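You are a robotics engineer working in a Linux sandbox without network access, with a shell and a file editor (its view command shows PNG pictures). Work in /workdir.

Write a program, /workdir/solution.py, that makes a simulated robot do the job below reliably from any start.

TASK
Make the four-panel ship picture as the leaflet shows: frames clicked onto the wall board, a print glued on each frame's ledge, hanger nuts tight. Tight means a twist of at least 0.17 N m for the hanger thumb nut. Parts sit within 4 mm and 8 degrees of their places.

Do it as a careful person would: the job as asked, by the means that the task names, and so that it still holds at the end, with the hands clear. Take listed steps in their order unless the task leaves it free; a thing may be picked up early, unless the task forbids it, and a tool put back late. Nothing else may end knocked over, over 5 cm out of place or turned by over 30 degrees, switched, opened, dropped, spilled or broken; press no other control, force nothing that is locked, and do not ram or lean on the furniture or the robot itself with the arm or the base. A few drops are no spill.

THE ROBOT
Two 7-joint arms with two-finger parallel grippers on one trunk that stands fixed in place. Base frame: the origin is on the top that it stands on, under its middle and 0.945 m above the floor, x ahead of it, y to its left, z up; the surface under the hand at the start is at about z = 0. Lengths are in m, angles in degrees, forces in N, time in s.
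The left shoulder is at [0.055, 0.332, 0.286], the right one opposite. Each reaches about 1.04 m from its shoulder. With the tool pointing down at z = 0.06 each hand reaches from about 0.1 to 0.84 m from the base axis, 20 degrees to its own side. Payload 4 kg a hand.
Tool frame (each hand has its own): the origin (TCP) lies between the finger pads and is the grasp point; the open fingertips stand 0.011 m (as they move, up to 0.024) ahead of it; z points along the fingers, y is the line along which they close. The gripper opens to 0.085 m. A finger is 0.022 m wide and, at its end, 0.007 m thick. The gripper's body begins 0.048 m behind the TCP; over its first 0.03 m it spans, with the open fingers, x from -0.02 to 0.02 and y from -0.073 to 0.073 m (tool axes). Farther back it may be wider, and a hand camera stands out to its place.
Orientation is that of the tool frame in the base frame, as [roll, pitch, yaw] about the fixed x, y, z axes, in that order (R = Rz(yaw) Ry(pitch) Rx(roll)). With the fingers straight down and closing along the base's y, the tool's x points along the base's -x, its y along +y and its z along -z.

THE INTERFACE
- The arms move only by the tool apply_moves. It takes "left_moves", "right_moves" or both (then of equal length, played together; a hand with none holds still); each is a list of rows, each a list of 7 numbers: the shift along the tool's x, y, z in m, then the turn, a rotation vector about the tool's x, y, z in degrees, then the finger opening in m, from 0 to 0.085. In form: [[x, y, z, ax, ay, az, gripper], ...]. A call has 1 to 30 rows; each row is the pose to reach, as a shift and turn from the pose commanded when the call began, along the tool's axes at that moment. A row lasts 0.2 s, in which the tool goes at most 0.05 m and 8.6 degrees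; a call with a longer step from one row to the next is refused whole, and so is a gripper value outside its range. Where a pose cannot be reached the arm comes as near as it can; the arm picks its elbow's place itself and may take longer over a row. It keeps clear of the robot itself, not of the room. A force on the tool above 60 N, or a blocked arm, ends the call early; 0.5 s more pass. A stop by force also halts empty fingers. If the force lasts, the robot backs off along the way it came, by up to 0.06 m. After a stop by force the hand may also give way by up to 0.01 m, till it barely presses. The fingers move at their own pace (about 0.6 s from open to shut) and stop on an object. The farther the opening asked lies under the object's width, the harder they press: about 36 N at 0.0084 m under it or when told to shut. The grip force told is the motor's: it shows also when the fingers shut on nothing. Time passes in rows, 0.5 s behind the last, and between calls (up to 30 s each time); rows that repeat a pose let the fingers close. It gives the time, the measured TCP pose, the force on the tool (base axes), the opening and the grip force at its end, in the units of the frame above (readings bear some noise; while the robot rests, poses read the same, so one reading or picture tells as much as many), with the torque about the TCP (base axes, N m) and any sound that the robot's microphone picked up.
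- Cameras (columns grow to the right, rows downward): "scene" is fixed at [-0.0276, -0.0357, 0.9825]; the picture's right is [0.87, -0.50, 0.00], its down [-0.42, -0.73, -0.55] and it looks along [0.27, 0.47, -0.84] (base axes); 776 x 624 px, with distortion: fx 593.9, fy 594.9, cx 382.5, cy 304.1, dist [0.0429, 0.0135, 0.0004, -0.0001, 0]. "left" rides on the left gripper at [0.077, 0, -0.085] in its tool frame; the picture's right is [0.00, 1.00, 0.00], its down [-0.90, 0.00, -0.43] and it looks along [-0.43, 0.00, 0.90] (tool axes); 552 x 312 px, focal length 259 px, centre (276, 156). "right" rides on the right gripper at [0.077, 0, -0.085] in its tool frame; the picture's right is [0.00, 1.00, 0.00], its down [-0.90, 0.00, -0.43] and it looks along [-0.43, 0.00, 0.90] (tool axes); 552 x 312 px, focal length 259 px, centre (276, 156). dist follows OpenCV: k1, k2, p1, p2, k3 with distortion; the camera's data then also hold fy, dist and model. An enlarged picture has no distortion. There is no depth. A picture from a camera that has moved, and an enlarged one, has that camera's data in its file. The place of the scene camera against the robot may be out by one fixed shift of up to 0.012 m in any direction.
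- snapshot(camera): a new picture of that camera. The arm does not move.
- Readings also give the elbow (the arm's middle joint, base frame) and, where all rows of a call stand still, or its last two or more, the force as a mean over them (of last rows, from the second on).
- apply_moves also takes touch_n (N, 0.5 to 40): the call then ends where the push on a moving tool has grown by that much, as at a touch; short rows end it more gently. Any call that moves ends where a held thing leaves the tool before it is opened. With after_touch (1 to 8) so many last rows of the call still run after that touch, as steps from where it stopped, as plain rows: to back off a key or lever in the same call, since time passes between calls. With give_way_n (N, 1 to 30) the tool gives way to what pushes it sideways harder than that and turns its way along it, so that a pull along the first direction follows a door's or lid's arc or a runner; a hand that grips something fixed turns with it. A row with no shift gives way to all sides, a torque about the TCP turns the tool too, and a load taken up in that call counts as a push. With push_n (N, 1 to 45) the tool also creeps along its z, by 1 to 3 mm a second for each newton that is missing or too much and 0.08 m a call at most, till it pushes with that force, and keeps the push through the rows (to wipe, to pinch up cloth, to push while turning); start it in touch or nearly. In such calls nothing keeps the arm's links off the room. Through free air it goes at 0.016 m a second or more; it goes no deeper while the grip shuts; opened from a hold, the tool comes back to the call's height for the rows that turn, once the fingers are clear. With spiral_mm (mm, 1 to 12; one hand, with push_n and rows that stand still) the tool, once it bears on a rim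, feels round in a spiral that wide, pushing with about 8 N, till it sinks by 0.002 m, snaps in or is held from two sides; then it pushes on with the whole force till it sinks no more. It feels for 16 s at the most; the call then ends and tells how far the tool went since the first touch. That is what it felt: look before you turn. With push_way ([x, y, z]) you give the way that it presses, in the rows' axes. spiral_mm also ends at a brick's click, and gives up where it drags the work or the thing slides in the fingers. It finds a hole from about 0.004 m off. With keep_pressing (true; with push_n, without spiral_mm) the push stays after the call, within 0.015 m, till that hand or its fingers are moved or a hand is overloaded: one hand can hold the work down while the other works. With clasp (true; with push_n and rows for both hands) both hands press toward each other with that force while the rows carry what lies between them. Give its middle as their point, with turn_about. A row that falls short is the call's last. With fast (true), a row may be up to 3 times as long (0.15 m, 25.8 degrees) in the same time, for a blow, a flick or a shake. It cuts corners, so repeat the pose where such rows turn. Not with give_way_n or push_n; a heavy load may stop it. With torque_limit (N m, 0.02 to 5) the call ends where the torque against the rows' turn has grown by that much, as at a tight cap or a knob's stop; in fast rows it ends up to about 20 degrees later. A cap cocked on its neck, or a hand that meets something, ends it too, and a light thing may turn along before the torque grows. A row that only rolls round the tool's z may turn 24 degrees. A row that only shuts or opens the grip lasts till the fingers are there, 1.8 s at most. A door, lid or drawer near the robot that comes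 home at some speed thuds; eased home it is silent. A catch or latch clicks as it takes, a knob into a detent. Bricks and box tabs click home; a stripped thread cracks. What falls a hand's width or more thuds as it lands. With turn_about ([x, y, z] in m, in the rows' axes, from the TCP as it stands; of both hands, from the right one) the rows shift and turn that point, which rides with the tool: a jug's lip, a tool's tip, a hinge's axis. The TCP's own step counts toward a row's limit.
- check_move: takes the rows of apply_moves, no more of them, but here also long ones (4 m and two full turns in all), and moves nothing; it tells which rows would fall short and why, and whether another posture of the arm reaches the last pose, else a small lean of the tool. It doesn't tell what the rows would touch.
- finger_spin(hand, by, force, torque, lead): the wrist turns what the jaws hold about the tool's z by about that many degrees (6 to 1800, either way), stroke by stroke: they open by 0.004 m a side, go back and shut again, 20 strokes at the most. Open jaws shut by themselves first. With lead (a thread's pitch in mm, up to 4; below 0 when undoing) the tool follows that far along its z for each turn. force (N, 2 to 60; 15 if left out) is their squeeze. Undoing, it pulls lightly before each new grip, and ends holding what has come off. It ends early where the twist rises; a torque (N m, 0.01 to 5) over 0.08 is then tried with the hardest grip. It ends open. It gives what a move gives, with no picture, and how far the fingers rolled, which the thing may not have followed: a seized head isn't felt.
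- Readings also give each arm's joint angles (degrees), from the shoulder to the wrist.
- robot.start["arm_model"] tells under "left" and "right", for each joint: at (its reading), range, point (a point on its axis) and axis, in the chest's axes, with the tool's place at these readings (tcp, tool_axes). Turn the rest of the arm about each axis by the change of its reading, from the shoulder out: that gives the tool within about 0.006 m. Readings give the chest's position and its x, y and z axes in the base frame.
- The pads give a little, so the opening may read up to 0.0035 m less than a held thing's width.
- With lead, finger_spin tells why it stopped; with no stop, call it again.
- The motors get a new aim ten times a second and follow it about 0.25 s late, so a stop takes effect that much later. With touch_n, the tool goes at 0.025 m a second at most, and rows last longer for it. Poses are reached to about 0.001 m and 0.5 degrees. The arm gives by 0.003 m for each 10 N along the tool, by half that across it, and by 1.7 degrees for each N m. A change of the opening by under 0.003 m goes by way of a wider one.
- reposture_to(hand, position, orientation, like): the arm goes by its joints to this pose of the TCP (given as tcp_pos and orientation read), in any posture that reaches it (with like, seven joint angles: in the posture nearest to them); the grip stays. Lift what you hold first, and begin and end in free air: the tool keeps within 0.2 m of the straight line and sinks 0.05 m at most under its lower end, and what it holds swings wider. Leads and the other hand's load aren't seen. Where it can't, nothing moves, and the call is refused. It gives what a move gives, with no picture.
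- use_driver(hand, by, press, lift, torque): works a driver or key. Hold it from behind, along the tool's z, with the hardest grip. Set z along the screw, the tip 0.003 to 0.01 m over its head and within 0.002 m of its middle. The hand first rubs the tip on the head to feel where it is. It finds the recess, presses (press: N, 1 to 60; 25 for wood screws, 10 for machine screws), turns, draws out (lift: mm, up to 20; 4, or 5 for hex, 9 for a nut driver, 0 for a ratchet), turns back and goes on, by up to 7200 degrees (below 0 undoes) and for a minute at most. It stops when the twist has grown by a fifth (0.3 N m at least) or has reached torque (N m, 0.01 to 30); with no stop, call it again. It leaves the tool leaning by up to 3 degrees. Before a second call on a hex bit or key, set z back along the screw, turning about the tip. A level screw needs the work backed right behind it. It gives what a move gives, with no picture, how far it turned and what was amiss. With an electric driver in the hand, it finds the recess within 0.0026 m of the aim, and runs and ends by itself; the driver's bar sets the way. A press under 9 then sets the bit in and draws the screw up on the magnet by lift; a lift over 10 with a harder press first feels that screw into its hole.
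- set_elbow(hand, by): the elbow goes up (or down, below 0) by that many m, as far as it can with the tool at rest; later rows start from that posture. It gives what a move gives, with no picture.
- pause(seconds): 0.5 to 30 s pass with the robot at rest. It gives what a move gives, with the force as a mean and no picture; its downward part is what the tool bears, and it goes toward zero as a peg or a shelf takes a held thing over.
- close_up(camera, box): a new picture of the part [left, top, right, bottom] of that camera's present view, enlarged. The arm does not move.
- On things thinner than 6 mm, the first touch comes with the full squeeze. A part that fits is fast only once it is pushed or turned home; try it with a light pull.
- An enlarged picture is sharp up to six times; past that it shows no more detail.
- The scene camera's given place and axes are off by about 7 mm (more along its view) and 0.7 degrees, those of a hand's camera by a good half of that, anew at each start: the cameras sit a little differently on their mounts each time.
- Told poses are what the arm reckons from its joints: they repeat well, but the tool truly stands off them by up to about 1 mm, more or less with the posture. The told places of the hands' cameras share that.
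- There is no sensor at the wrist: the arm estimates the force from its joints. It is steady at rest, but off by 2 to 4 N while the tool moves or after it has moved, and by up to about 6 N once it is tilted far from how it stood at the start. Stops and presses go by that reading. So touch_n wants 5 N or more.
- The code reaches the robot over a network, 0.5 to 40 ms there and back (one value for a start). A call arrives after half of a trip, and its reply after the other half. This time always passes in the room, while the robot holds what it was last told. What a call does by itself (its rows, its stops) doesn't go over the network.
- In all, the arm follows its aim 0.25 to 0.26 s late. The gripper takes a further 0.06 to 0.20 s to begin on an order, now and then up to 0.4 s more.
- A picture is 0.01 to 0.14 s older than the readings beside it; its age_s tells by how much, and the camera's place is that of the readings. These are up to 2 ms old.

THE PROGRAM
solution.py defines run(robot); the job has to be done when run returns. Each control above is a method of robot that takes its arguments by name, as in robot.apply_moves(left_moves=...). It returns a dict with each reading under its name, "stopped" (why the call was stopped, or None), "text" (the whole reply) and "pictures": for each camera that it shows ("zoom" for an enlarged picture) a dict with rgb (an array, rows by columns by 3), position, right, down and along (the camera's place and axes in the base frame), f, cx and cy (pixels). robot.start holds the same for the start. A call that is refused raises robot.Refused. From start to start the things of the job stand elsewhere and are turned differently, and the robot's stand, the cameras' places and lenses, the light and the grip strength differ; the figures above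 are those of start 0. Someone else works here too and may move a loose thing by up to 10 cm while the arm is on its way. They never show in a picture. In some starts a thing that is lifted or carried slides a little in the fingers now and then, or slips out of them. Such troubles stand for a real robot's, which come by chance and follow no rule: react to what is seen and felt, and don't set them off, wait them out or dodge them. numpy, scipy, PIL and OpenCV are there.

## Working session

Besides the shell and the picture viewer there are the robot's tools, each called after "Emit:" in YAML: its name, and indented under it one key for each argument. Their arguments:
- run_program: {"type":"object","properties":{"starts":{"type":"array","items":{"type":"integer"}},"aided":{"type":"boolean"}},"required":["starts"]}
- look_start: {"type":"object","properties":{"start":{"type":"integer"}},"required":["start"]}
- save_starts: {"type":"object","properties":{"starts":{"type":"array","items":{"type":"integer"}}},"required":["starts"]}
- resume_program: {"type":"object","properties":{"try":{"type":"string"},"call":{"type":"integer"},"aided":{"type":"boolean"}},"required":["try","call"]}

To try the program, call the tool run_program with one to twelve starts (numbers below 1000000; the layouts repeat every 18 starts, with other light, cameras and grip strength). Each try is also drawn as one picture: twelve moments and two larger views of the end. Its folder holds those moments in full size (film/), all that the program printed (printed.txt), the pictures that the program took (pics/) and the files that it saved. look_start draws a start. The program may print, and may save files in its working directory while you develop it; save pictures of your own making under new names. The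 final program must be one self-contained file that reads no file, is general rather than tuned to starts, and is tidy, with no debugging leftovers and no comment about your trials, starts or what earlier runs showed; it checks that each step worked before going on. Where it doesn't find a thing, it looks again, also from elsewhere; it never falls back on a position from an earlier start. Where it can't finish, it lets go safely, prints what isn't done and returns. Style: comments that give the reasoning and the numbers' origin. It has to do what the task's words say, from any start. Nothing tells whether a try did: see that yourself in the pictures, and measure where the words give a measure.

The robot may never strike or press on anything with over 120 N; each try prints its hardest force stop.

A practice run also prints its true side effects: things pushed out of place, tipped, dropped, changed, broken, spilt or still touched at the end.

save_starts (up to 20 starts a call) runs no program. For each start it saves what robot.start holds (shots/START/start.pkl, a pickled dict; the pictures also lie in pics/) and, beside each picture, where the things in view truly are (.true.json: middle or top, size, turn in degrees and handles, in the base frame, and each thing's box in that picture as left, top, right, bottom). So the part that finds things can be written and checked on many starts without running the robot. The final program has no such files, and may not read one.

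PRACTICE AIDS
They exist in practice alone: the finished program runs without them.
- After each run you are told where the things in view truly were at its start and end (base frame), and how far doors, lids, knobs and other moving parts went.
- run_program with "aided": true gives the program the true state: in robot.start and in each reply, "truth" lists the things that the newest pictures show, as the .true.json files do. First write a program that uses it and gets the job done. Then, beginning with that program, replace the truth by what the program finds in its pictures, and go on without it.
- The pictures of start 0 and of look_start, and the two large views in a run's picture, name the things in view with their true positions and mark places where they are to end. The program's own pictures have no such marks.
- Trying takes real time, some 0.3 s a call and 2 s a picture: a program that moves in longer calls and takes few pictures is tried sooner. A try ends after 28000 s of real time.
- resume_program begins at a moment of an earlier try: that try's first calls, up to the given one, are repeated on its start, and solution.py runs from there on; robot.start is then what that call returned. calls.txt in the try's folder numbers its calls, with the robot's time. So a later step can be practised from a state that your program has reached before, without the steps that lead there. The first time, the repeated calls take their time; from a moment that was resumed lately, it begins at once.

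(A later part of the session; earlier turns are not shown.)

Emit:
run_program:
  starts: [216,217,218,219,220,221,222,223,224,225,226,227]

```text
start 216: the program ran to its end; ended at 1791 s after 888 calls; force stops 0; side effects: none; picture: runs/046_start216/film.png
truly, at the start (base frame, m): wall board middle [0.318, 0.5, 0.015], turned -90.0 degrees; rock print middle [0.482, 0.13, 0.021], turned -92.0 degrees; bow print middle [0.318, 0.135, 0.021], turned -92.0 degrees; stern print middle [0.479, 0.04, 0.021], turned -92.0 degrees; wave print middle [0.315, 0.045, 0.021], turned -92.0 degrees; brass wall hanger middle [0.133, 0.565, 0.002], turned 54.0 degrees; brass wall hanger middle [0.171, 0.74, 0.002], turned -70.0 degrees; small box frame middle [0.228, 0.851, 0.011], turned -123.0 degrees; small box frame middle [0.379, 0.996, 0.011], turned -2.0 degrees; small box frame middle [0.495, 0.797, 0.011], turned -86.0 degrees; small box frame middle [0.505, 0.951, 0.011], turned 4.0 degrees; hanger thumb nut middle [0.134, 0.235, 0.007], turned -34.0 degrees; hanger thumb nut middle [0.186, 0.298, 0.007], turned 174.0 degrees; print rest middle [0.398, 0.087, 0.009], turned -92.0 degrees; small glue bottle middle [0.381, 0.228, 0.063], turned -95.0 degrees; fourth turn button middle [0.336, -0.137, 0.026], turned to 0.0 degrees (shut 0.0, open 110.0)
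truly, at the end (base frame, m): wall board middle [0.318, 0.5, 0.015], turned -90.0 degrees; rock print middle [0.301, 0.633, 0.035], turned -90.0 degrees; bow print middle [0.302, 0.544, 0.034], turned -90.0 degrees; stern print middle [0.3, 0.455, 0.034], turned -90.0 degrees; wave print middle [0.3, 0.366, 0.034], turned -91.0 degrees; brass wall hanger middle [0.412, 0.38, 0.016], turned -90.0 degrees; brass wall hanger middle [0.412, 0.619, 0.016], turned -90.0 degrees; small box frame middle [0.301, 0.633, 0.025], turned -90.0 degrees; small box frame middle [0.3, 0.366, 0.025], turned 89.0 degrees; small box frame middle [0.301, 0.544, 0.025], turned -90.0 degrees; small box frame middle [0.3, 0.455, 0.025], turned 90.0 degrees; hanger thumb nut middle [0.408, 0.379, 0.025], turned -179.0 degrees; hanger thumb nut middle [0.409, 0.619, 0.025], turned -30.0 degrees; hanger rest middle [0.32, 0.732, 0.005], turned 0.0 degrees
truly, parts that move: fourth turn button turns from 0 (shut) to 110 (open) degrees: 0 at the start, 0 to 0 on the way, 0 at the end; second turn button turns from 0 (shut) to 110 (open) degrees: 0 at the start, 0 to 0 on the way, 0 at the end; first turn button turns from 0 (shut) to 110 (open) degrees: 0 at the start, 0 to 0 on the way, 0 at the end; sixth turn button turns from 0 (shut) to 110 (open) degrees: 0 at the start, 0 to 0 on the way, 0 at the end; third turn button turns from 0 (shut) to 110 (open) degrees: 0 at the start, 0 to 0 on the way, 0 at the end; fifth turn button turns from 0 (shut) to 110 (open) degrees: 0 at the start, 0 to 0 on the way, 0 at the end
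The ship picture is finished.

start 217: the program ran to its end; ended at 1732 s after 862 calls; force stops 0; side effects: none; picture: runs/046_start217/film.png
truly, at the start (base frame, m): wall board middle [0.309, 0.459, 0.015], turned -89.0 degrees; rock print middle [0.395, 0.125, 0.021], turned -93.0 degrees; bow print middle [0.231, 0.133, 0.021], turned -93.0 degrees; stern print middle [0.39, 0.035, 0.021], turned -93.0 degrees; wave print middle [0.226, 0.044, 0.021], turned -93.0 degrees; brass wall hanger middle [0.069, 0.732, 0.002], turned 105.0 degrees; brass wall hanger middle [0.347, 0.691, 0.012], turned 125.0 degrees; small box frame middle [0.28, 0.767, 0.011], turned -88.0 degrees; small box frame middle [0.182, 0.932, 0.011], turned -27.0 degrees; small box frame middle [0.494, 0.778, 0.011], turned -88.0 degrees; small box frame middle [0.497, 0.914, 0.011], turned -100.0 degrees; hanger thumb nut middle [0.239, 0.216, 0.007], turned -174.0 degrees; hanger thumb nut middle [0.136, 0.243, 0.007], turned -21.0 degrees; ship picture leaflet middle [0.534, 0.44, 0.133], turned -93.0 degrees; hanger rest middle [0.32, 0.682, 0.005], turned 0.0 degrees; print rest middle [0.31, 0.084, 0.009], turned -93.0 degrees
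truly, at the end (base frame, m): wall board middle [0.308, 0.459, 0.015], turned -89.0 degrees; rock print middle [0.29, 0.593, 0.034], turned -89.0 degrees; bow print middle [0.29, 0.504, 0.034], turned -89.0 degrees; stern print middle [0.292, 0.414, 0.034], turned -89.0 degrees; wave print middle [0.293, 0.326, 0.034], turned -89.0 degrees; brass wall hanger middle [0.404, 0.341, 0.016], turned -89.0 degrees; brass wall hanger middle [0.401, 0.58, 0.016], turned -90.0 degrees; small box frame middle [0.289, 0.593, 0.025], turned -89.0 degrees; small box frame middle [0.291, 0.415, 0.025], turned 91.0 degrees; small box frame middle [0.29, 0.504, 0.025], turned 91.0 degrees; small box frame middle [0.292, 0.326, 0.025], turned 91.0 degrees; hanger thumb nut middle [0.397, 0.581, 0.025], turned 142.0 degrees; hanger thumb nut middle [0.4, 0.341, 0.025], turned 164.0 degrees; hanger rest middle [0.32, 0.682, 0.005], turned 0.0 degrees
truly, parts that move: second turn button turns from 0 (shut) to 110 (open) degrees: 0 at the start, 0 to 0 on the way, 0 at the end; sixth turn button turns from 0 (shut) to 110 (open) degrees: 0 at the start, 0 to 0 on the way, 0 at the end; third turn button turns from 0 (shut) to 110 (open) degrees: 0 at the start, 0 to 0 on the way, 0 at the end; fourth turn button turns from 0 (shut) to 110 (open) degrees: 0 at the start, 0 to 0 on the way, 0 at the end
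The ship picture is finished.

start 218: the program ran to its end; ended at 8568 s after 3301 calls; force stops 1, the hardest at 60 N; side effects: none; picture: runs/046_start218/film.png
truly, at the start (base frame, m): wall board middle [0.32, 0.504, 0.015], turned -90.0 degrees; rock print middle [0.418, 0.19, 0.021], turned -90.0 degrees; bow print middle [0.254, 0.189, 0.021], turned -90.0 degrees; stern print middle [0.419, 0.1, 0.021], turned -90.0 degrees; wave print middle [0.255, 0.099, 0.021], turned -90.0 degrees; brass wall hanger middle [0.149, 0.482, 0.002], turned -67.0 degrees; brass wall hanger middle [0.096, 0.55, 0.002], turned 156.0 degrees; small box frame middle [0.279, 0.84, 0.011], turned -86.0 degrees; small box frame middle [0.354, 1.006, 0.011], turned 179.0 degrees; small box frame middle [0.509, 0.813, 0.011], turned -116.0 degrees; small box frame middle [0.499, 0.992, 0.011], turned 136.0 degrees; hanger thumb nut middle [0.153, 0.398, 0.007], turned 135.0 degrees; hanger thumb nut middle [0.141, 0.035, 0.007], turned -109.0 degrees; print rest middle [0.336, 0.144, 0.009], turned -90.0 degrees; small glue bottle middle [0.375, 0.277, 0.063], turned -73.0 degrees; fifth turn button middle [0.415, -0.137, 0.026], turned to 0.0 degrees (shut 0.0, open 110.0)
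truly, at the end (base frame, m): wall board middle [0.319, 0.503, 0.015], turned -90.0 degrees; rock print middle [0.301, 0.637, 0.034], turned -90.0 degrees; bow print middle [0.301, 0.548, 0.034], turned -90.0 degrees; stern print middle [0.301, 0.458, 0.034], turned -90.0 degrees; wave print middle [0.302, 0.369, 0.034], turned -90.0 degrees; brass wall hanger middle [0.412, 0.623, 0.016], turned -89.0 degrees; brass wall hanger middle [0.413, 0.384, 0.016], turned -89.0 degrees; small box frame middle [0.3, 0.636, 0.025], turned -90.0 degrees; small box frame middle [0.301, 0.458, 0.025], turned -89.0 degrees; small box frame middle [0.301, 0.547, 0.025], turned -90.0 degrees; small box frame middle [0.302, 0.369, 0.025], turned -90.0 degrees; hanger thumb nut middle [0.408, 0.624, 0.025], turned -151.0 degrees; hanger thumb nut middle [0.069, 0.067, 0.012], turned -176.0 degrees; hanger rest middle [0.32, 0.732, 0.005], turned 0.0 degrees
truly, parts that move: fifth turn button turns from 0 (shut) to 110 (open) degrees: 0 at the start, 0 to 0 on the way, 0 at the end; fourth turn button turns from 0 (shut) to 110 (open) degrees: 0 at the start, 0 to 0 on the way, 0 at the end; second turn button turns from 0 (shut) to 110 (open) degrees: 0 at the start, 0 to 0 on the way, 0 at the end; first turn button turns from 0 (shut) to 110 (open) degrees: 0 at the start, 0 to 0 on the way, 0 at the end; sixth turn button turns from 0 (shut) to 110 (open) degrees: 0 at the start, 0 to 0 on the way, 0 at the end; third turn button turns from 0 (shut) to 110 (open) degrees: 0 at the start, 0 to 0 on the way, 0 at the end
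click on frame 4: the frame has slipped
glue on the rock print: the right arm was stopped: stopped in row 8 (right hand): the held thing left the tool; the commanded pose is now the measured one
put on hanger 2: the hanger has slipped
put on nut 2: the left arm was stopped: stopped (left hand): the held thing left the tool; the commanded pose is now the measured one
put on nut 2: the nut is not to be found
put on nut 2: the nut is not to be found
put on nut 2: the nut is not to be found
put on nut 2: the nut is not to be found
put on nut 2: the nut is not to be found
put on nut 2: the nut is not to be found
put on nut 2: the nut is not to be found
put on nut 2: the nut is not to be found
put on nut 2: the nut is out of reach
Not done: put on nut 2; tighten nut 2

start 219: the program ran to its end; ended at 1630 s after 845 calls; force stops 0; side effects: none; picture: runs/046_start219/film.png
truly, at the start (base frame, m): wall board middle [0.318, 0.5, 0.015], turned -90.0 degrees; rock print middle [0.457, 0.175, 0.021], turned -90.0 degrees; bow print middle [0.293, 0.175, 0.021], turned -90.0 degrees; stern print middle [0.457, 0.085, 0.021], turned -90.0 degrees; wave print middle [0.293, 0.085, 0.021], turned -90.0 degrees; brass wall hanger middle [0.165, 0.423, 0.002], turned 51.0 degrees; brass wall hanger middle [0.104, 0.593, 0.002], turned 149.0 degrees; small box frame middle [0.264, 0.807, 0.011], turned -87.0 degrees; small box frame middle [0.305, 0.961, 0.011], turned 26.0 degrees; small box frame middle [0.507, 0.838, 0.011], turned -85.0 degrees; small box frame middle [0.488, 1.007, 0.011], turned 15.0 degrees; hanger thumb nut middle [0.34, -0.017, 0.007], turned 88.0 degrees; hanger thumb nut middle [0.427, 0.264, 0.007], turned 22.0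 degrees; print rest middle [0.375, 0.13, 0.009], turned -90.0 degrees; fourth turn button middle [0.336, -0.137, 0.026], turned to 0.0 degrees (shut 0.0, open 110.0); fifth turn button middle [0.415, -0.137, 0.026], turned to 0.0 degrees (shut 0.0, open 110.0)
truly, at the end (base frame, m): wall board middle [0.32, 0.5, 0.015], turned -90.0 degrees; rock print middle [0.302, 0.634, 0.034], turned -90.0 degrees; bow print middle [0.302, 0.545, 0.034], turned -90.0 degrees; stern print middle [0.302, 0.455, 0.034], turned -90.0 degrees; wave print middle [0.302, 0.367, 0.034], turned -90.0 degrees; brass wall hanger middle [0.414, 0.38, 0.016], turned -90.0 degrees; brass wall hanger middle [0.414, 0.621, 0.016], turned -90.0 degrees; small box frame middle [0.302, 0.634, 0.025], turned -90.0 degrees; small box frame middle [0.302, 0.456, 0.025], turned 90.0 degrees; small box frame middle [0.302, 0.545, 0.025], turned -90.0 degrees; small box frame middle [0.302, 0.367, 0.025], turned 90.0 degrees; hanger thumb nut middle [0.41, 0.38, 0.025], turned 109.0 degrees; hanger thumb nut middle [0.41, 0.62, 0.025], turned 77.0 degrees; hanger rest middle [0.32, 0.732, 0.005], turned 0.0 degrees
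truly, parts that move: fourth turn button turns from 0 (shut) to 110 (open) degrees: 0 at the start, 0 to 0 on the way, 0 at the end; fifth turn button turns from 0 (shut) to 110 (open) degrees: 0 at the start, 0 to 0 on the way, 0 at the end; second turn button turns from 0 (shut) to 110 (open) degrees: 0 at the start, 0 to 0 on the way, 0 at the end; sixth turn button turns from 0 (shut) to 110 (open) degrees: 0 at the start, 0 to 0 on the way, 0 at the end; first turn button turns from 0 (shut) to 110 (open) degrees: 0 at the start, 0 to 0 on the way, 0 at the end; third turn button turns from 0 (shut) to 110 (open) degrees: 0 at the start, 0 to 0 on the way, 0 at the end
click on frame 1: the frame is not where it was
The ship picture is finished.

start 220: the program ran to its end; ended at 1929 s after 1107 calls; force stops 0; side effects: none; picture: runs/046_start220/film.png
truly, at the start (base frame, m): wall board middle [0.268, 0.5, 0.015], turned -90.0 degrees; rock print middle [0.395, 0.146, 0.021], turned -87.0 degrees; bow print middle [0.232, 0.139, 0.021], turned -87.0 degrees; stern print middle [0.399, 0.057, 0.021], turned -87.0 degrees; wave print middle [0.236, 0.049, 0.021], turned -87.0 degrees; brass wall hanger middle [0.107, 0.683, 0.002], turned 120.0 degrees; brass wall hanger middle [0.1, 0.978, 0.002], turned -106.0 degrees; small box frame middle [0.058, 0.783, 0.011], turned -86.0 degrees; small box frame middle [0.149, 0.884, 0.011], turned -91.0 degrees; small box frame middle [0.416, 0.806, 0.011], turned 85.0 degrees; small box frame middle [0.372, 0.947, 0.011], turned -113.0 degrees; hanger thumb nut middle [0.05, 0.476, 0.007], turned -96.0 degrees; hanger thumb nut middle [0.234, 0.254, 0.007], turned -53.0 degrees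; ship picture leaflet middle [0.491, 0.495, 0.133], turned -90.0 degrees; print rest middle [0.315, 0.098, 0.009], turned -87.0 degrees; small glue bottle middle [0.346, 0.243, 0.063], turned -98.0 degrees
truly, at the end (base frame, m): wall board middle [0.271, 0.501, 0.015], turned -89.0 degrees; rock print middle [0.252, 0.635, 0.034], turned -89.0 degrees; bow print middle [0.254, 0.546, 0.034], turned -89.0 degrees; stern print middle [0.254, 0.456, 0.034], turned -90.0 degrees; wave print middle [0.253, 0.368, 0.036], turned -89.0 degrees; brass wall hanger middle [0.107, 0.683, 0.002], turned 120.0 degrees; brass wall hanger middle [0.1, 0.978, 0.002], turned -106.0 degrees; small box frame middle [0.252, 0.546, 0.025], turned -89.0 degrees; small box frame middle [0.254, 0.457, 0.025], turned -89.0 degrees; small box frame middle [0.251, 0.635, 0.025], turned 91.0 degrees; small box frame middle [0.255, 0.368, 0.025], turned 91.0 degrees; hanger thumb nut middle [0.05, 0.476, 0.007], turned -96.0 degrees; hanger thumb nut middle [0.234, 0.254, 0.007], turned -53.0 degrees; hanger rest middle [0.27, 0.732, 0.005], turned 0.0 degrees; ship picture leaflet middle [0.491, 0.495, 0.133], turned -90.0 degrees
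truly, parts that move: second turn button turns from 0 (shut) to 110 (open) degrees: 0 at the start, 0 to 0 on the way, 0 at the end; fourth turn button turns from 0 (shut) to 110 (open) degrees: 0 at the start, 0 to 0 on the way, 0 at the end; first turn button turns from 0 (shut) to 110 (open) degrees: 0 at the start, 0 to 0 on the way, 0 at the end; sixth turn button turns from 0 (shut) to 110 (open) degrees: 0 at the start, 0 to 0 on the way, 0 at the end; fifth turn button turns from 0 (shut) to 110 (open) degrees: 0 at the start, 0 to 0 on the way, 0 at the end; third turn button turns from 0 (shut) to 110 (open) degrees: 0 at the start, 0 to 0 on the way, 0 at the end
press the wave print: the right arm was stopped: stopped in row 3 (right hand): the held thing left the tool; the commanded pose is now the measured one
press the wave print: the right arm was stopped: stopped in row 2 (right hand): the held thing left the tool; the commanded pose is now the measured one
press the wave print: the right arm was stopped: stopped in row 2 (right hand): the held thing left the tool; the commanded pose is now the measured one
press the wave print: the right arm was stopped: stopped in row 3 (right hand): the held thing left the tool; the commanded pose is now the measured one
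press the wave print: the wave print lies 4.8 mm high
press the wave print: the wave print lies 5.0 mm high
press the wave print: the wave print lies 5.0 mm high
press the wave print: the wave print lies 4.8 mm high
press the wave print: the wave print lies 4.8 mm high
press the wave print: the wave print lies 4.9 mm high
Not done: press the wave print; put on hanger 1; put on hanger 2; put on nut 1; tighten nut 1; put on nut 2; tighten nut 2

start 221: the program ran to its end; ended at 1733 s after 852 calls; force stops 0; side effects: none; picture: runs/046_start221/film.png
truly, at the start (base frame, m): wall board middle [0.318, 0.5, 0.015], turned -90.0 degrees; rock print middle [0.414, 0.189, 0.021], turned -90.0 degrees; bow print middle [0.25, 0.189, 0.021], turned -90.0 degrees; stern print middle [0.414, 0.099, 0.021], turned -90.0 degrees; wave print middle [0.25, 0.099, 0.021], turned -90.0 degrees; brass wall hanger middle [0.317, 0.858, 0.002], turned 71.0 degrees; brass wall hanger middle [0.104, 0.662, 0.002], turned 129.0 degrees; small box frame middle [0.198, 0.834, 0.011], turned -90.0 degrees; small box frame middle [0.239, 1.005, 0.011], turned 81.0 degrees; small box frame middle [0.49, 0.823, 0.011], turned -113.0 degrees; small box frame middle [0.442, 0.982, 0.011], turned 136.0 degrees; hanger thumb nut middle [0.453, 0.004, 0.007], turned 114.0 degrees; hanger thumb nut middle [0.17, 0.345, 0.007], turned -127.0 degrees; ship picture leaflet middle [0.538, 0.507, 0.133], turned -91.0 degrees; print rest middle [0.332, 0.144, 0.009], turned -90.0 degrees; fourth turn button middle [0.336, -0.137, 0.026], turned to 0.0 degrees (shut 0.0, open 110.0)
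truly, at the end (base frame, m): wall board middle [0.319, 0.501, 0.015], turned -90.0 degrees; rock print middle [0.301, 0.635, 0.034], turned -90.0 degrees; bow print middle [0.301, 0.545, 0.034], turned -91.0 degrees; stern print middle [0.301, 0.457, 0.034], turned -89.0 degrees; wave print middle [0.3, 0.368, 0.034], turned -90.0 degrees; brass wall hanger middle [0.413, 0.62, 0.016], turned -90.0 degrees; brass wall hanger middle [0.412, 0.38, 0.016], turned -91.0 degrees; small box frame middle [0.301, 0.635, 0.025], turned -90.0 degrees; small box frame middle [0.3, 0.368, 0.025], turned -90.0 degrees; small box frame middle [0.301, 0.546, 0.025], turned -90.0 degrees; small box frame middle [0.3, 0.457, 0.025], turned -90.0 degrees; hanger thumb nut middle [0.408, 0.381, 0.025], turned 116.0 degrees; hanger thumb nut middle [0.409, 0.621, 0.025], turned 26.0 degrees; hanger rest middle [0.32, 0.732, 0.005], turned 0.0 degrees
truly, parts that move: fourth turn button turns from 0 (shut) to 110 (open) degrees: 0 at the start, 0 to 0 on the way, 0 at the end; second turn button turns from 0 (shut) to 110 (open) degrees: 0 at the start, 0 to 0 on the way, 0 at the end; sixth turn button turns from 0 (shut) to 110 (open) degrees: 0 at the start, 0 to 0 on the way, 0 at the end; first turn button turns from 0 (shut) to 110 (open) degrees: 0 at the start, 0 to 0 on the way, 0 at the end; fifth turn button turns from 0 (shut) to 110 (open) degrees: 0 at the start, 0 to 0 on the way, 0 at the end; third turn button turns from 0 (shut) to 110 (open) degrees: 0 at the start, 0 to 0 on the way, 0 at the end
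The ship picture is finished.

start 222: the program ran to its end; ended at 1752 s after 877 calls; force stops 0; side effects: none; picture: runs/046_start222/film.png
truly, at the start (base frame, m): wall board middle [0.18, 0.545, 0.015], turned -180.0 degrees; rock print middle [0.34, 0.162, 0.021], turned -95.0 degrees; bow print middle [0.176, 0.176, 0.021], turned -95.0 degrees; stern print middle [0.332, 0.072, 0.021], turned -95.0 degrees; wave print middle [0.169, 0.086, 0.021], turned -95.0 degrees; brass wall hanger middle [0.176, 0.692, 0.012], turned 99.0 degrees; brass wall hanger middle [0.238, 0.786, 0.002], turned -102.0 degrees; small box frame middle [0.097, 0.794, 0.011], turned -92.0 degrees; small box frame middle [0.182, 0.967, 0.011], turned -173.0 degrees; small box frame middle [0.438, 0.826, 0.011], turned -84.0 degrees; small box frame middle [0.326, 0.986, 0.011], turned 154.0 degrees; hanger thumb nut middle [0.209, 0.382, 0.007], turned 50.0 degrees; hanger thumb nut middle [0.259, 0.295, 0.007], turned -168.0 degrees; print rest middle [0.254, 0.124, 0.009], turned -95.0 degrees; hanger rest middle [0.243, 0.71, 0.005], turned 11.0 degrees; small glue bottle middle [0.336, 0.289, 0.063], turned -71.0 degrees
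truly, at the end (base frame, m): wall board middle [0.181, 0.546, 0.015], turned -180.0 degrees; rock print middle [0.315, 0.564, 0.034], turned -180.0 degrees; bow print middle [0.225, 0.565, 0.034], turned -180.0 degrees; stern print middle [0.136, 0.564, 0.034], turned -180.0 degrees; wave print middle [0.047, 0.564, 0.034], turned -180.0 degrees; brass wall hanger middle [0.301, 0.452, 0.016], turned -180.0 degrees; brass wall hanger middle [0.061, 0.452, 0.016], turned -179.0 degrees; small box frame middle [0.225, 0.564, 0.025], turned -180.0 degrees; small box frame middle [0.136, 0.564, 0.025], turned 0.0 degrees; small box frame middle [0.314, 0.564, 0.025], turned 180.0 degrees; small box frame middle [0.047, 0.564, 0.025], turned 0.0 degrees; hanger thumb nut middle [0.301, 0.456, 0.025], turned 95.0 degrees; hanger thumb nut middle [0.061, 0.456, 0.025], turned 38.0 degrees; hanger rest middle [0.243, 0.71, 0.005], turned 11.0 degrees; ship picture leaflet middle [0.486, 0.466, 0.133], turned -88.0 degrees
truly, parts that move: second turn button turns from 0 (shut) to 110 (open) degrees: 0 at the start, 0 to 0 on the way, 0 at the end; sixth turn button turns from 0 (shut) to 110 (open) degrees: 0 at the start, 0 to 0 on the way, 0 at the end; fifth turn button turns from 0 (shut) to 110 (open) degrees: 0 at the start, 0 to 0 on the way, 0 at the end; fourth turn button turns from 0 (shut) to 110 (open) degrees: 0 at the start, 0 to 0 on the way, 0 at the end; third turn button turns from 0 (shut) to 110 (open) degrees: 0 at the start, 0 to 0 on the way, 0 at the end
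The ship picture is finished.

start 223: the program ran to its end; ended at 2088 s after 1104 calls; force stops 0; side effects: none; picture: runs/046_start223/film.png
truly, at the start (base frame, m): wall board middle [0.298, 0.486, 0.015], turned 89.0 degrees; rock print middle [0.481, 0.169, 0.021], turned -90.0 degrees; bow print middle [0.317, 0.17, 0.021], turned -90.0 degrees; stern print middle [0.481, 0.079, 0.021], turned -90.0 degrees; wave print middle [0.317, 0.08, 0.021], turned -90.0 degrees; brass wall hanger middle [0.161, 0.737, 0.002], turned -17.0 degrees; brass wall hanger middle [0.133, 0.614, 0.002], turned -26.0 degrees; small box frame middle [0.28, 0.817, 0.011], turned -88.0 degrees; small box frame middle [0.102, 0.915, 0.011], turned -111.0 degrees; small box frame middle [0.47, 0.848, 0.011], turned -82.0 degrees; small box frame middle [0.442, 1.011, 0.011], turned -125.0 degrees; hanger thumb nut middle [0.281, 0.249, 0.007], turned -11.0 degrees; fifth turn button middle [0.415, -0.137, 0.026], turned to 0.0 degrees (shut 0.0, open 110.0); fourth turn button middle [0.336, -0.137, 0.026], turned to 0.0 degrees (shut 0.0, open 110.0); print rest middle [0.399, 0.124, 0.009], turned -90.0 degrees; long walnut moulding middle [0.365, -0.139, 0.011], turned 0.0 degrees
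truly, at the end (base frame, m): wall board middle [0.298, 0.485, 0.015], turned 89.0 degrees; rock print middle [0.317, 0.352, 0.036], turned 89.0 degrees; bow print middle [0.317, 0.17, 0.021], turned -90.0 degrees; stern print middle [0.481, 0.079, 0.021], turned -90.0 degrees; wave print middle [0.317, 0.08, 0.021], turned -90.0 degrees; brass wall hanger middle [0.161, 0.737, 0.002], turned -17.0 degrees; brass wall hanger middle [0.133, 0.614, 0.002], turned -26.0 degrees; small box frame middle [0.314, 0.352, 0.025], turned -91.0 degrees; small box frame middle [0.317, 0.53, 0.025], turned -91.0 degrees; small box frame middle [0.316, 0.441, 0.025], turned 89.0 degrees; small box frame middle [0.318, 0.619, 0.025], turned -91.0 degrees; hanger thumb nut middle [0.281, 0.249, 0.007], turned -11.0 degrees; hanger thumb nut middle [0.169, 0.121, 0.007], turned 16.0 degrees; hanger rest middle [0.32, 0.732, 0.005], turned 0.0 degrees
truly, parts that move: fifth turn button turns from 0 (shut) to 110 (open) degrees: 0 at the start, 0 to 0 on the way, 0 at the end; fourth turn button turns from 0 (shut) to 110 (open) degrees: 0 at the start, 0 to 0 on the way, 0 at the end; second turn button turns from 0 (shut) to 110 (open) degrees: 0 at the start, 0 to 0 on the way, 0 at the end; first turn button turns from 0 (shut) to 110 (open) degrees: 0 at the start, 0 to 0 on the way, 0 at the end; sixth turn button turns from 0 (shut) to 110 (open) degrees: 0 at the start, 0 to 0 on the way, 0 at the end; third turn button turns from 0 (shut) to 110 (open) degrees: 0 at the start, 0 to 0 on the way, 0 at the end
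press the rock print: the rock print lies 4.3 mm high
press the rock print: the rock print lies 4.5 mm high
press the rock print: the rock print lies 4.1 mm high
press the rock print: the rock print lies 4.2 mm high
press the rock print: the rock print lies 4.3 mm high
press the rock print: the rock print lies 4.4 mm high
press the rock print: the rock print lies 4.3 mm high
press the rock print: the rock print lies 4.2 mm high
press the rock print: the rock print lies 4.2 mm high
press the rock print: the rock print lies 4.2 mm high
Not done: press the rock print; glue on the bow print; press the bow print; glue on the stern print; press the stern print; glue on the wave print; press the wave print; put on hanger 1; put on hanger 2; put on nut 1; tighten nut 1; put on nut 2; tighten nut 2

start 224: the program ran to its end; ended at 1792 s after 851 calls; force stops 0; side effects: none; picture: runs/046_start224/film.png
truly, at the start (base frame, m): wall board middle [0.268, 0.45, 0.015], turned -90.0 degrees; rock print middle [0.422, 0.139, 0.021], turned -89.0 degrees; bow print middle [0.258, 0.136, 0.021], turned -89.0 degrees; stern print middle [0.424, 0.049, 0.021], turned -89.0 degrees; wave print middle [0.26, 0.046, 0.021], turned -89.0 degrees; brass wall hanger middle [0.034, 0.64, 0.002], turned -179.0 degrees; brass wall hanger middle [0.375, 0.692, 0.002], turned 67.0 degrees; small box frame middle [0.236, 0.757, 0.011], turned -97.0 degrees; small box frame middle [0.17, 0.955, 0.011], turned -136.0 degrees; small box frame middle [0.42, 0.769, 0.011], turned -90.0 degrees; small box frame middle [0.368, 0.891, 0.011], turned 65.0 degrees; hanger thumb nut middle [0.106, 0.426, 0.007], turned 14.0 degrees; hanger thumb nut middle [0.453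, -0.064, 0.007], turned 114.0 degrees; hanger rest middle [0.27, 0.682, 0.005], turned 0.0 degrees; print rest middle [0.341, 0.092, 0.009], turned -89.0 degrees; fifth turn button middle [0.365, -0.187, 0.026], turned to 0.0 degrees (shut 0.0, open 110.0)
truly, at the end (base frame, m): wall board middle [0.268, 0.449, 0.015], turned -90.0 degrees; rock print middle [0.251, 0.583, 0.034], turned -89.0 degrees; bow print middle [0.25, 0.494, 0.034], turned -90.0 degrees; stern print middle [0.251, 0.405, 0.034], turned -90.0 degrees; wave print middle [0.25, 0.315, 0.034], turned -90.0 degrees; brass wall hanger middle [0.362, 0.329, 0.016], turned -90.0 degrees; brass wall hanger middle [0.362, 0.568, 0.016], turned -91.0 degrees; small box frame middle [0.25, 0.583, 0.025], turned -90.0 degrees; small box frame middle [0.25, 0.316, 0.025], turned -90.0 degrees; small box frame middle [0.25, 0.494, 0.025], turned -91.0 degrees; small box frame middle [0.25, 0.405, 0.025], turned 90.0 degrees; hanger thumb nut middle [0.358, 0.569, 0.025], turned 90.0 degrees; hanger thumb nut middle [0.358, 0.329, 0.025], turned 125.0 degrees; hanger rest middle [0.27, 0.682, 0.005], turned 0.0 degrees; first turn button middle [0.286, -0.373, 0.026], turned to 0.0 degrees (shut 0.0, open 110.0); long walnut moulding middle [0.315, -0.375, 0.011], turned 0.0 degrees
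truly, parts that move: fifth turn button turns from 0 (shut) to 110 (open) degrees: 0 at the start, 0 to 0 on the way, 0 at the end; second turn button turns from 0 (shut) to 110 (open) degrees: 0 at the start, 0 to 0 on the way, 0 at the end; sixth turn button turns from 0 (shut) to 110 (open) degrees: 0 at the start, 0 to 0 on the way, 0 at the end; first turn button turns from 0 (shut) to 110 (open) degrees: 0 at the start, 0 to 0 on the way, 0 at the end; fourth turn button turns from 0 (shut) to 110 (open) degrees: 0 at the start, 0 to 0 on the way, 0 at the end
The ship picture is finished.

start 225: the program ran to its end; ended at 1657 s after 830 calls; force stops 0; side effects: none; picture: runs/046_start225/film.png
truly, at the start (base frame, m): wall board middle [0.323, 0.512, 0.015], turned -89.0 degrees; rock print middle [0.445, 0.135, 0.021], turned -97.0 degrees; bow print middle [0.282, 0.154, 0.021], turned -97.0 degrees; stern print middle [0.435, 0.046, 0.021], turned -97.0 degrees; wave print middle [0.272, 0.065, 0.021], turned -97.0 degrees; brass wall hanger middle [0.162, 0.573, 0.002], turned 50.0 degrees; brass wall hanger middle [0.352, 0.737, 0.012], turned 80.0 degrees; small box frame middle [0.267, 0.864, 0.011], turned -81.0 degrees; small box frame middle [0.234, 1.014, 0.011], turned 54.0 degrees; small box frame middle [0.47, 0.811, 0.011], turned -94.0 degrees; small box frame middle [0.452, 0.965, 0.011], turned -163.0 degrees; hanger thumb nut middle [0.189, 0.362, 0.007], turned 2.0 degrees; hanger thumb nut middle [0.238, 0.259, 0.007], turned -108.0 degrees; print rest middle [0.359, 0.1, 0.009], turned -97.0 degrees; fifth turn button middle [0.415, -0.137, 0.026], turned to 0.0 degrees (shut 0.0, open 110.0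); fourth turn button middle [0.336, -0.137, 0.026], turned to 0.0 degrees (shut 0.0, open 110.0)
truly, at the end (base frame, m): wall board middle [0.323, 0.512, 0.015], turned -89.0 degrees; rock print middle [0.303, 0.645, 0.034], turned -88.0 degrees; bow print middle [0.304, 0.556, 0.035], turned -88.0 degrees; stern print middle [0.305, 0.466, 0.034], turned -88.0 degrees; wave print middle [0.308, 0.378, 0.034], turned -88.0 degrees; brass wall hanger middle [0.419, 0.394, 0.016], turned -89.0 degrees; brass wall hanger middle [0.415, 0.634, 0.016], turned -89.0 degrees; small box frame middle [0.302, 0.645, 0.025], turned -89.0 degrees; small box frame middle [0.307, 0.378, 0.025], turned 91.0 degrees; small box frame middle [0.304, 0.556, 0.025], turned -89.0 degrees; small box frame middle [0.306, 0.467, 0.025], turned -89.0 degrees; hanger thumb nut middle [0.41, 0.634, 0.025], turned 122.0 degrees; hanger thumb nut middle [0.415, 0.394, 0.025], turned -179.0 degrees; hanger rest middle [0.345, 0.732, 0.005], turned 2.0 degrees
truly, parts that move: fifth turn button turns from 0 (shut) to 110 (open) degrees: 0 at the start, 0 to 0 on the way, 0 at the end; fourth turn button turns from 0 (shut) to 110 (open) degrees: 0 at the start, 0 to 0 on the way, 0 at the end; second turn button turns from 0 (shut) to 110 (open) degrees: 0 at the start, 0 to 0 on the way, 0 at the end; sixth turn button turns from 0 (shut) to 110 (open) degrees: 0 at the start, 0 to 0 on the way, 0 at the end; third turn button turns from 0 (shut) to 110 (open) degrees: 0 at the start, 0 to 0 on the way, 0 at the end
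The ship picture is finished.

start 226: the program ran to its end; ended at 1679 s after 835 calls; force stops 0; side effects: none; picture: runs/046_start226/film.png
truly, at the start (base frame, m): wall board middle [0.315, 0.436, 0.015], turned -89.0 degrees; rock print middle [0.425, 0.13, 0.021], turned -88.0 degrees; bow print middle [0.261, 0.126, 0.021], turned -88.0 degrees; stern print middle [0.427, 0.04, 0.021], turned -88.0 degrees; wave print middle [0.263, 0.036, 0.021], turned -88.0 degrees; brass wall hanger middle [0.079, 0.658, 0.002], turned -86.0 degrees; brass wall hanger middle [0.36, 0.679, 0.012], turned 27.0 degrees; small box frame middle [0.224, 0.753, 0.011], turned -90.0 degrees; small box frame middle [0.266, 0.9, 0.011], turned -106.0 degrees; small box frame middle [0.402, 0.786, 0.011], turned -90.0 degrees; small box frame middle [0.451, 0.951, 0.011], turned 79.0 degrees; hanger thumb nut middle [0.143, 0.408, 0.007], turned -8.0 degrees; hanger thumb nut middle [0.43, -0.085, 0.007], turned 77.0 degrees; ship picture leaflet middle [0.539, 0.45, 0.133], turned -90.0 degrees; print rest middle [0.344, 0.083, 0.009], turned -88.0 degrees; small glue bottle middle [0.37, 0.21, 0.063], turned -100.0 degrees
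truly, at the end (base frame, m): wall board middle [0.316, 0.436, 0.015], turned -90.0 degrees; rock print middle [0.298, 0.569, 0.034], turned -90.0 degrees; bow print middle [0.297, 0.482, 0.034], turned -90.0 degrees; stern print middle [0.299, 0.391, 0.034], turned -89.0 degrees; wave print middle [0.299, 0.303, 0.034], turned -90.0 degrees; brass wall hanger middle [0.411, 0.316, 0.016], turned -90.0 degrees; brass wall hanger middle [0.41, 0.556, 0.016], turned -89.0 degrees; small box frame middle [0.297, 0.569, 0.025], turned -90.0 degrees; small box frame middle [0.299, 0.391, 0.025], turned -90.0 degrees; small box frame middle [0.298, 0.48, 0.025], turned -89.0 degrees; small box frame middle [0.299, 0.302, 0.025], turned -90.0 degrees; hanger thumb nut middle [0.405, 0.556, 0.025], turned 27.0 degrees; hanger thumb nut middle [0.407, 0.316, 0.025], turned 117.0 degrees; hanger rest middle [0.297, 0.67, 0.005], turned 13.0 degrees; first turn button middle [0.336, -0.373, 0.026], turned to 0.0 degrees (shut 0.0, open 110.0)
truly, parts that move: second turn button turns from 0 (shut) to 110 (open) degrees: 0 at the start, 0 to 0 on the way, 0 at the end; sixth turn button turns from 0 (shut) to 110 (open) degrees: 0 at the start, 0 to 0 on the way, 0 at the end; fourth turn button turns from 0 (shut) to 110 (open) degrees: 0 at the start, 0 to 0 on the way, 0 at the end; fifth turn button turns from 0 (shut) to 110 (open) degrees: 0 at the start, 0 to 0 on the way, 0 at the end; third turn button turns from 0 (shut) to 110 (open) degrees: 0 at the start, 0 to 0 on the way, 0 at the end; first turn button turns from 0 (shut) to 110 (open) degrees: 0 at the start, 0 to 0 on the way, 0 at the end
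The ship picture is finished.

start 227: the program ran to its end; ended at 1615 s after 820 calls; force stops 0; side effects: none; picture: runs/046_start227/film.png
truly, at the start (base frame, m): wall board middle [0.222, 0.515, 0.015], turned 1.0 degrees; rock print middle [0.429, 0.165, 0.021], turned -91.0 degrees; bow print middle [0.265, 0.168, 0.021], turned -91.0 degrees; stern print middle [0.427, 0.075, 0.021], turned -91.0 degrees; wave print middle [0.263, 0.078, 0.021], turned -91.0 degrees; brass wall hanger middle [0.224, 0.731, 0.008], turned -77.0 degrees; brass wall hanger middle [0.182, 0.673, 0.002], turned 114.0 degrees; small box frame middle [0.241, 0.814, 0.011], turned 77.0 degrees; small box frame middle [0.242, 0.98, 0.011], turned 103.0 degrees; small box frame middle [0.452, 0.819, 0.011], turned -97.0 degrees; small box frame middle [0.486, 0.982, 0.011], turned 40.0 degrees; hanger thumb nut middle [0.362, 0.34, 0.007], turned -137.0 degrees; hanger thumb nut middle [0.361, -0.053, 0.007], turned -164.0 degrees; print rest middle [0.346, 0.122, 0.009], turned -91.0 degrees; fifth turn button middle [0.415, -0.137, 0.026], turned to 0.0 degrees (shut 0.0, open 110.0); fourth turn button middle [0.336, -0.137, 0.026], turned to 0.0 degrees (shut 0.0, open 110.0)
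truly, at the end (base frame, m): wall board middle [0.223, 0.515, 0.015], turned 0.0 degrees; rock print middle [0.09, 0.497, 0.034], turned 0.0 degrees; bow print middle [0.178, 0.497, 0.034], turned 0.0 degrees; stern print middle [0.267, 0.497, 0.034], turned 0.0 degrees; wave print middle [0.358, 0.498, 0.034], turned 0.0 degrees; brass wall hanger middle [0.343, 0.609, 0.016], turned 0.0 degrees; brass wall hanger middle [0.103, 0.608, 0.016], turned 0.0 degrees; small box frame middle [0.09, 0.496, 0.025], turned -180.0 degrees; small box frame middle [0.268, 0.497, 0.025], turned 0.0 degrees; small box frame middle [0.179, 0.497, 0.025], turned -180.0 degrees; small box frame middle [0.357, 0.498, 0.025], turned 0.0 degrees; hanger thumb nut middle [0.103, 0.604, 0.025], turned -158.0 degrees; hanger thumb nut middle [0.343, 0.606, 0.025], turned -123.0 degrees; hanger rest middle [0.32, 0.732, 0.005], turned 0.0 degrees
truly, parts that move: fifth turn button turns from 0 (shut) to 110 (open) degrees: 0 at the start, 0 to 0 on the way, 0 at the end; fourth turn button turns from 0 (shut) to 110 (open) degrees: 0 at the start, 0 to 0 on the way, 0 at the end; second turn button turns from 0 (shut) to 110 (open) degrees: 0 at the start, 0 to 0 on the way, 0 at the end; sixth turn button turns from 0 (shut) to 110 (open) degrees: 0 at the start, 0 to 0 on the way, 0 at the end
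The ship picture is finished.
```

```bash
cd /workdir; ls; ls runs | tail -30; wc -l src/*; cat runs/046_start220/printed.txt | head -40; cat runs/046_start223/printed.txt | head -40
```

```text
dev
final
pics
runs
shots
solution.py
src
src_bak_035
src_bak_037
src_bak_038
src_bak_040
src_bak_041
src_bak_042
start0
v
041_start55
041_start57
041_start72
042_start198
042_start199
042_start202
042_start204
042_start205
042_start206
042_start208
042_start209
042_start210
042_start212
042_start213
042_start214
043_start202
044_start202
045_start202
046_start216
046_start217
046_start218
046_start219
046_start220
046_start221
046_start222
046_start223
046_start224
046_start225
046_start226
046_start227
   100 src/10_head.py
   188 src/15_parts.py
   188 src/20_kin.py
   254 src/30_arm.py
   307 src/40_vision.py
   304 src/50_scout.py
   236 src/60_move.py
   571 src/70_job.py
  2148 total
press the wave print: the right arm was stopped: stopped in row 3 (right hand): the held thing left the tool; the commanded pose is now the measured one
press the wave print: the right arm was stopped: stopped in row 2 (right hand): the held thing left the tool; the commanded pose is now the measured one
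press the wave print: the right arm was stopped: stopped in row 2 (right hand): the held thing left the tool; the commanded pose is now the measured one
press the wave print: the right arm was stopped: stopped in row 3 (right hand): the held thing left the tool; the commanded pose is now the measured one
press the wave print: the wave print lies 4.8 mm high
press the wave print: the wave print lies 5.0 mm high
press the wave print: the wave print lies 5.0 mm high
press the wave print: the wave print lies 4.8 mm high
press the wave print: the wave print lies 4.8 mm high
press the wave print: the wave print lies 4.9 mm high
Not done: press the wave print; put on hanger 1; put on hanger 2; put on nut 1; tighten nut 1; put on nut 2; tighten nut 2
press the rock print: the rock print lies 4.3 mm high
press the rock print: the rock print lies 4.5 mm high
press the rock print: the rock print lies 4.1 mm high
press the rock print: the rock print lies 4.2 mm high
press the rock print: the rock print lies 4.3 mm high
press the rock print: the rock print lies 4.4 mm high
press the rock print: the rock print lies 4.3 mm high
press the rock print: the rock print lies 4.2 mm high
press the rock print: the rock print lies 4.2 mm high
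press the rock print: the rock print lies 4.2 mm high
Not done: press the rock print; glue on the bow print; press the bow print; glue on the stern print; press the stern print; glue on the wave print; press the wave print; put on hanger 1; put on hanger 2; put on nut 1; tighten nut 1; put on nut 2; tighten nut 2
```

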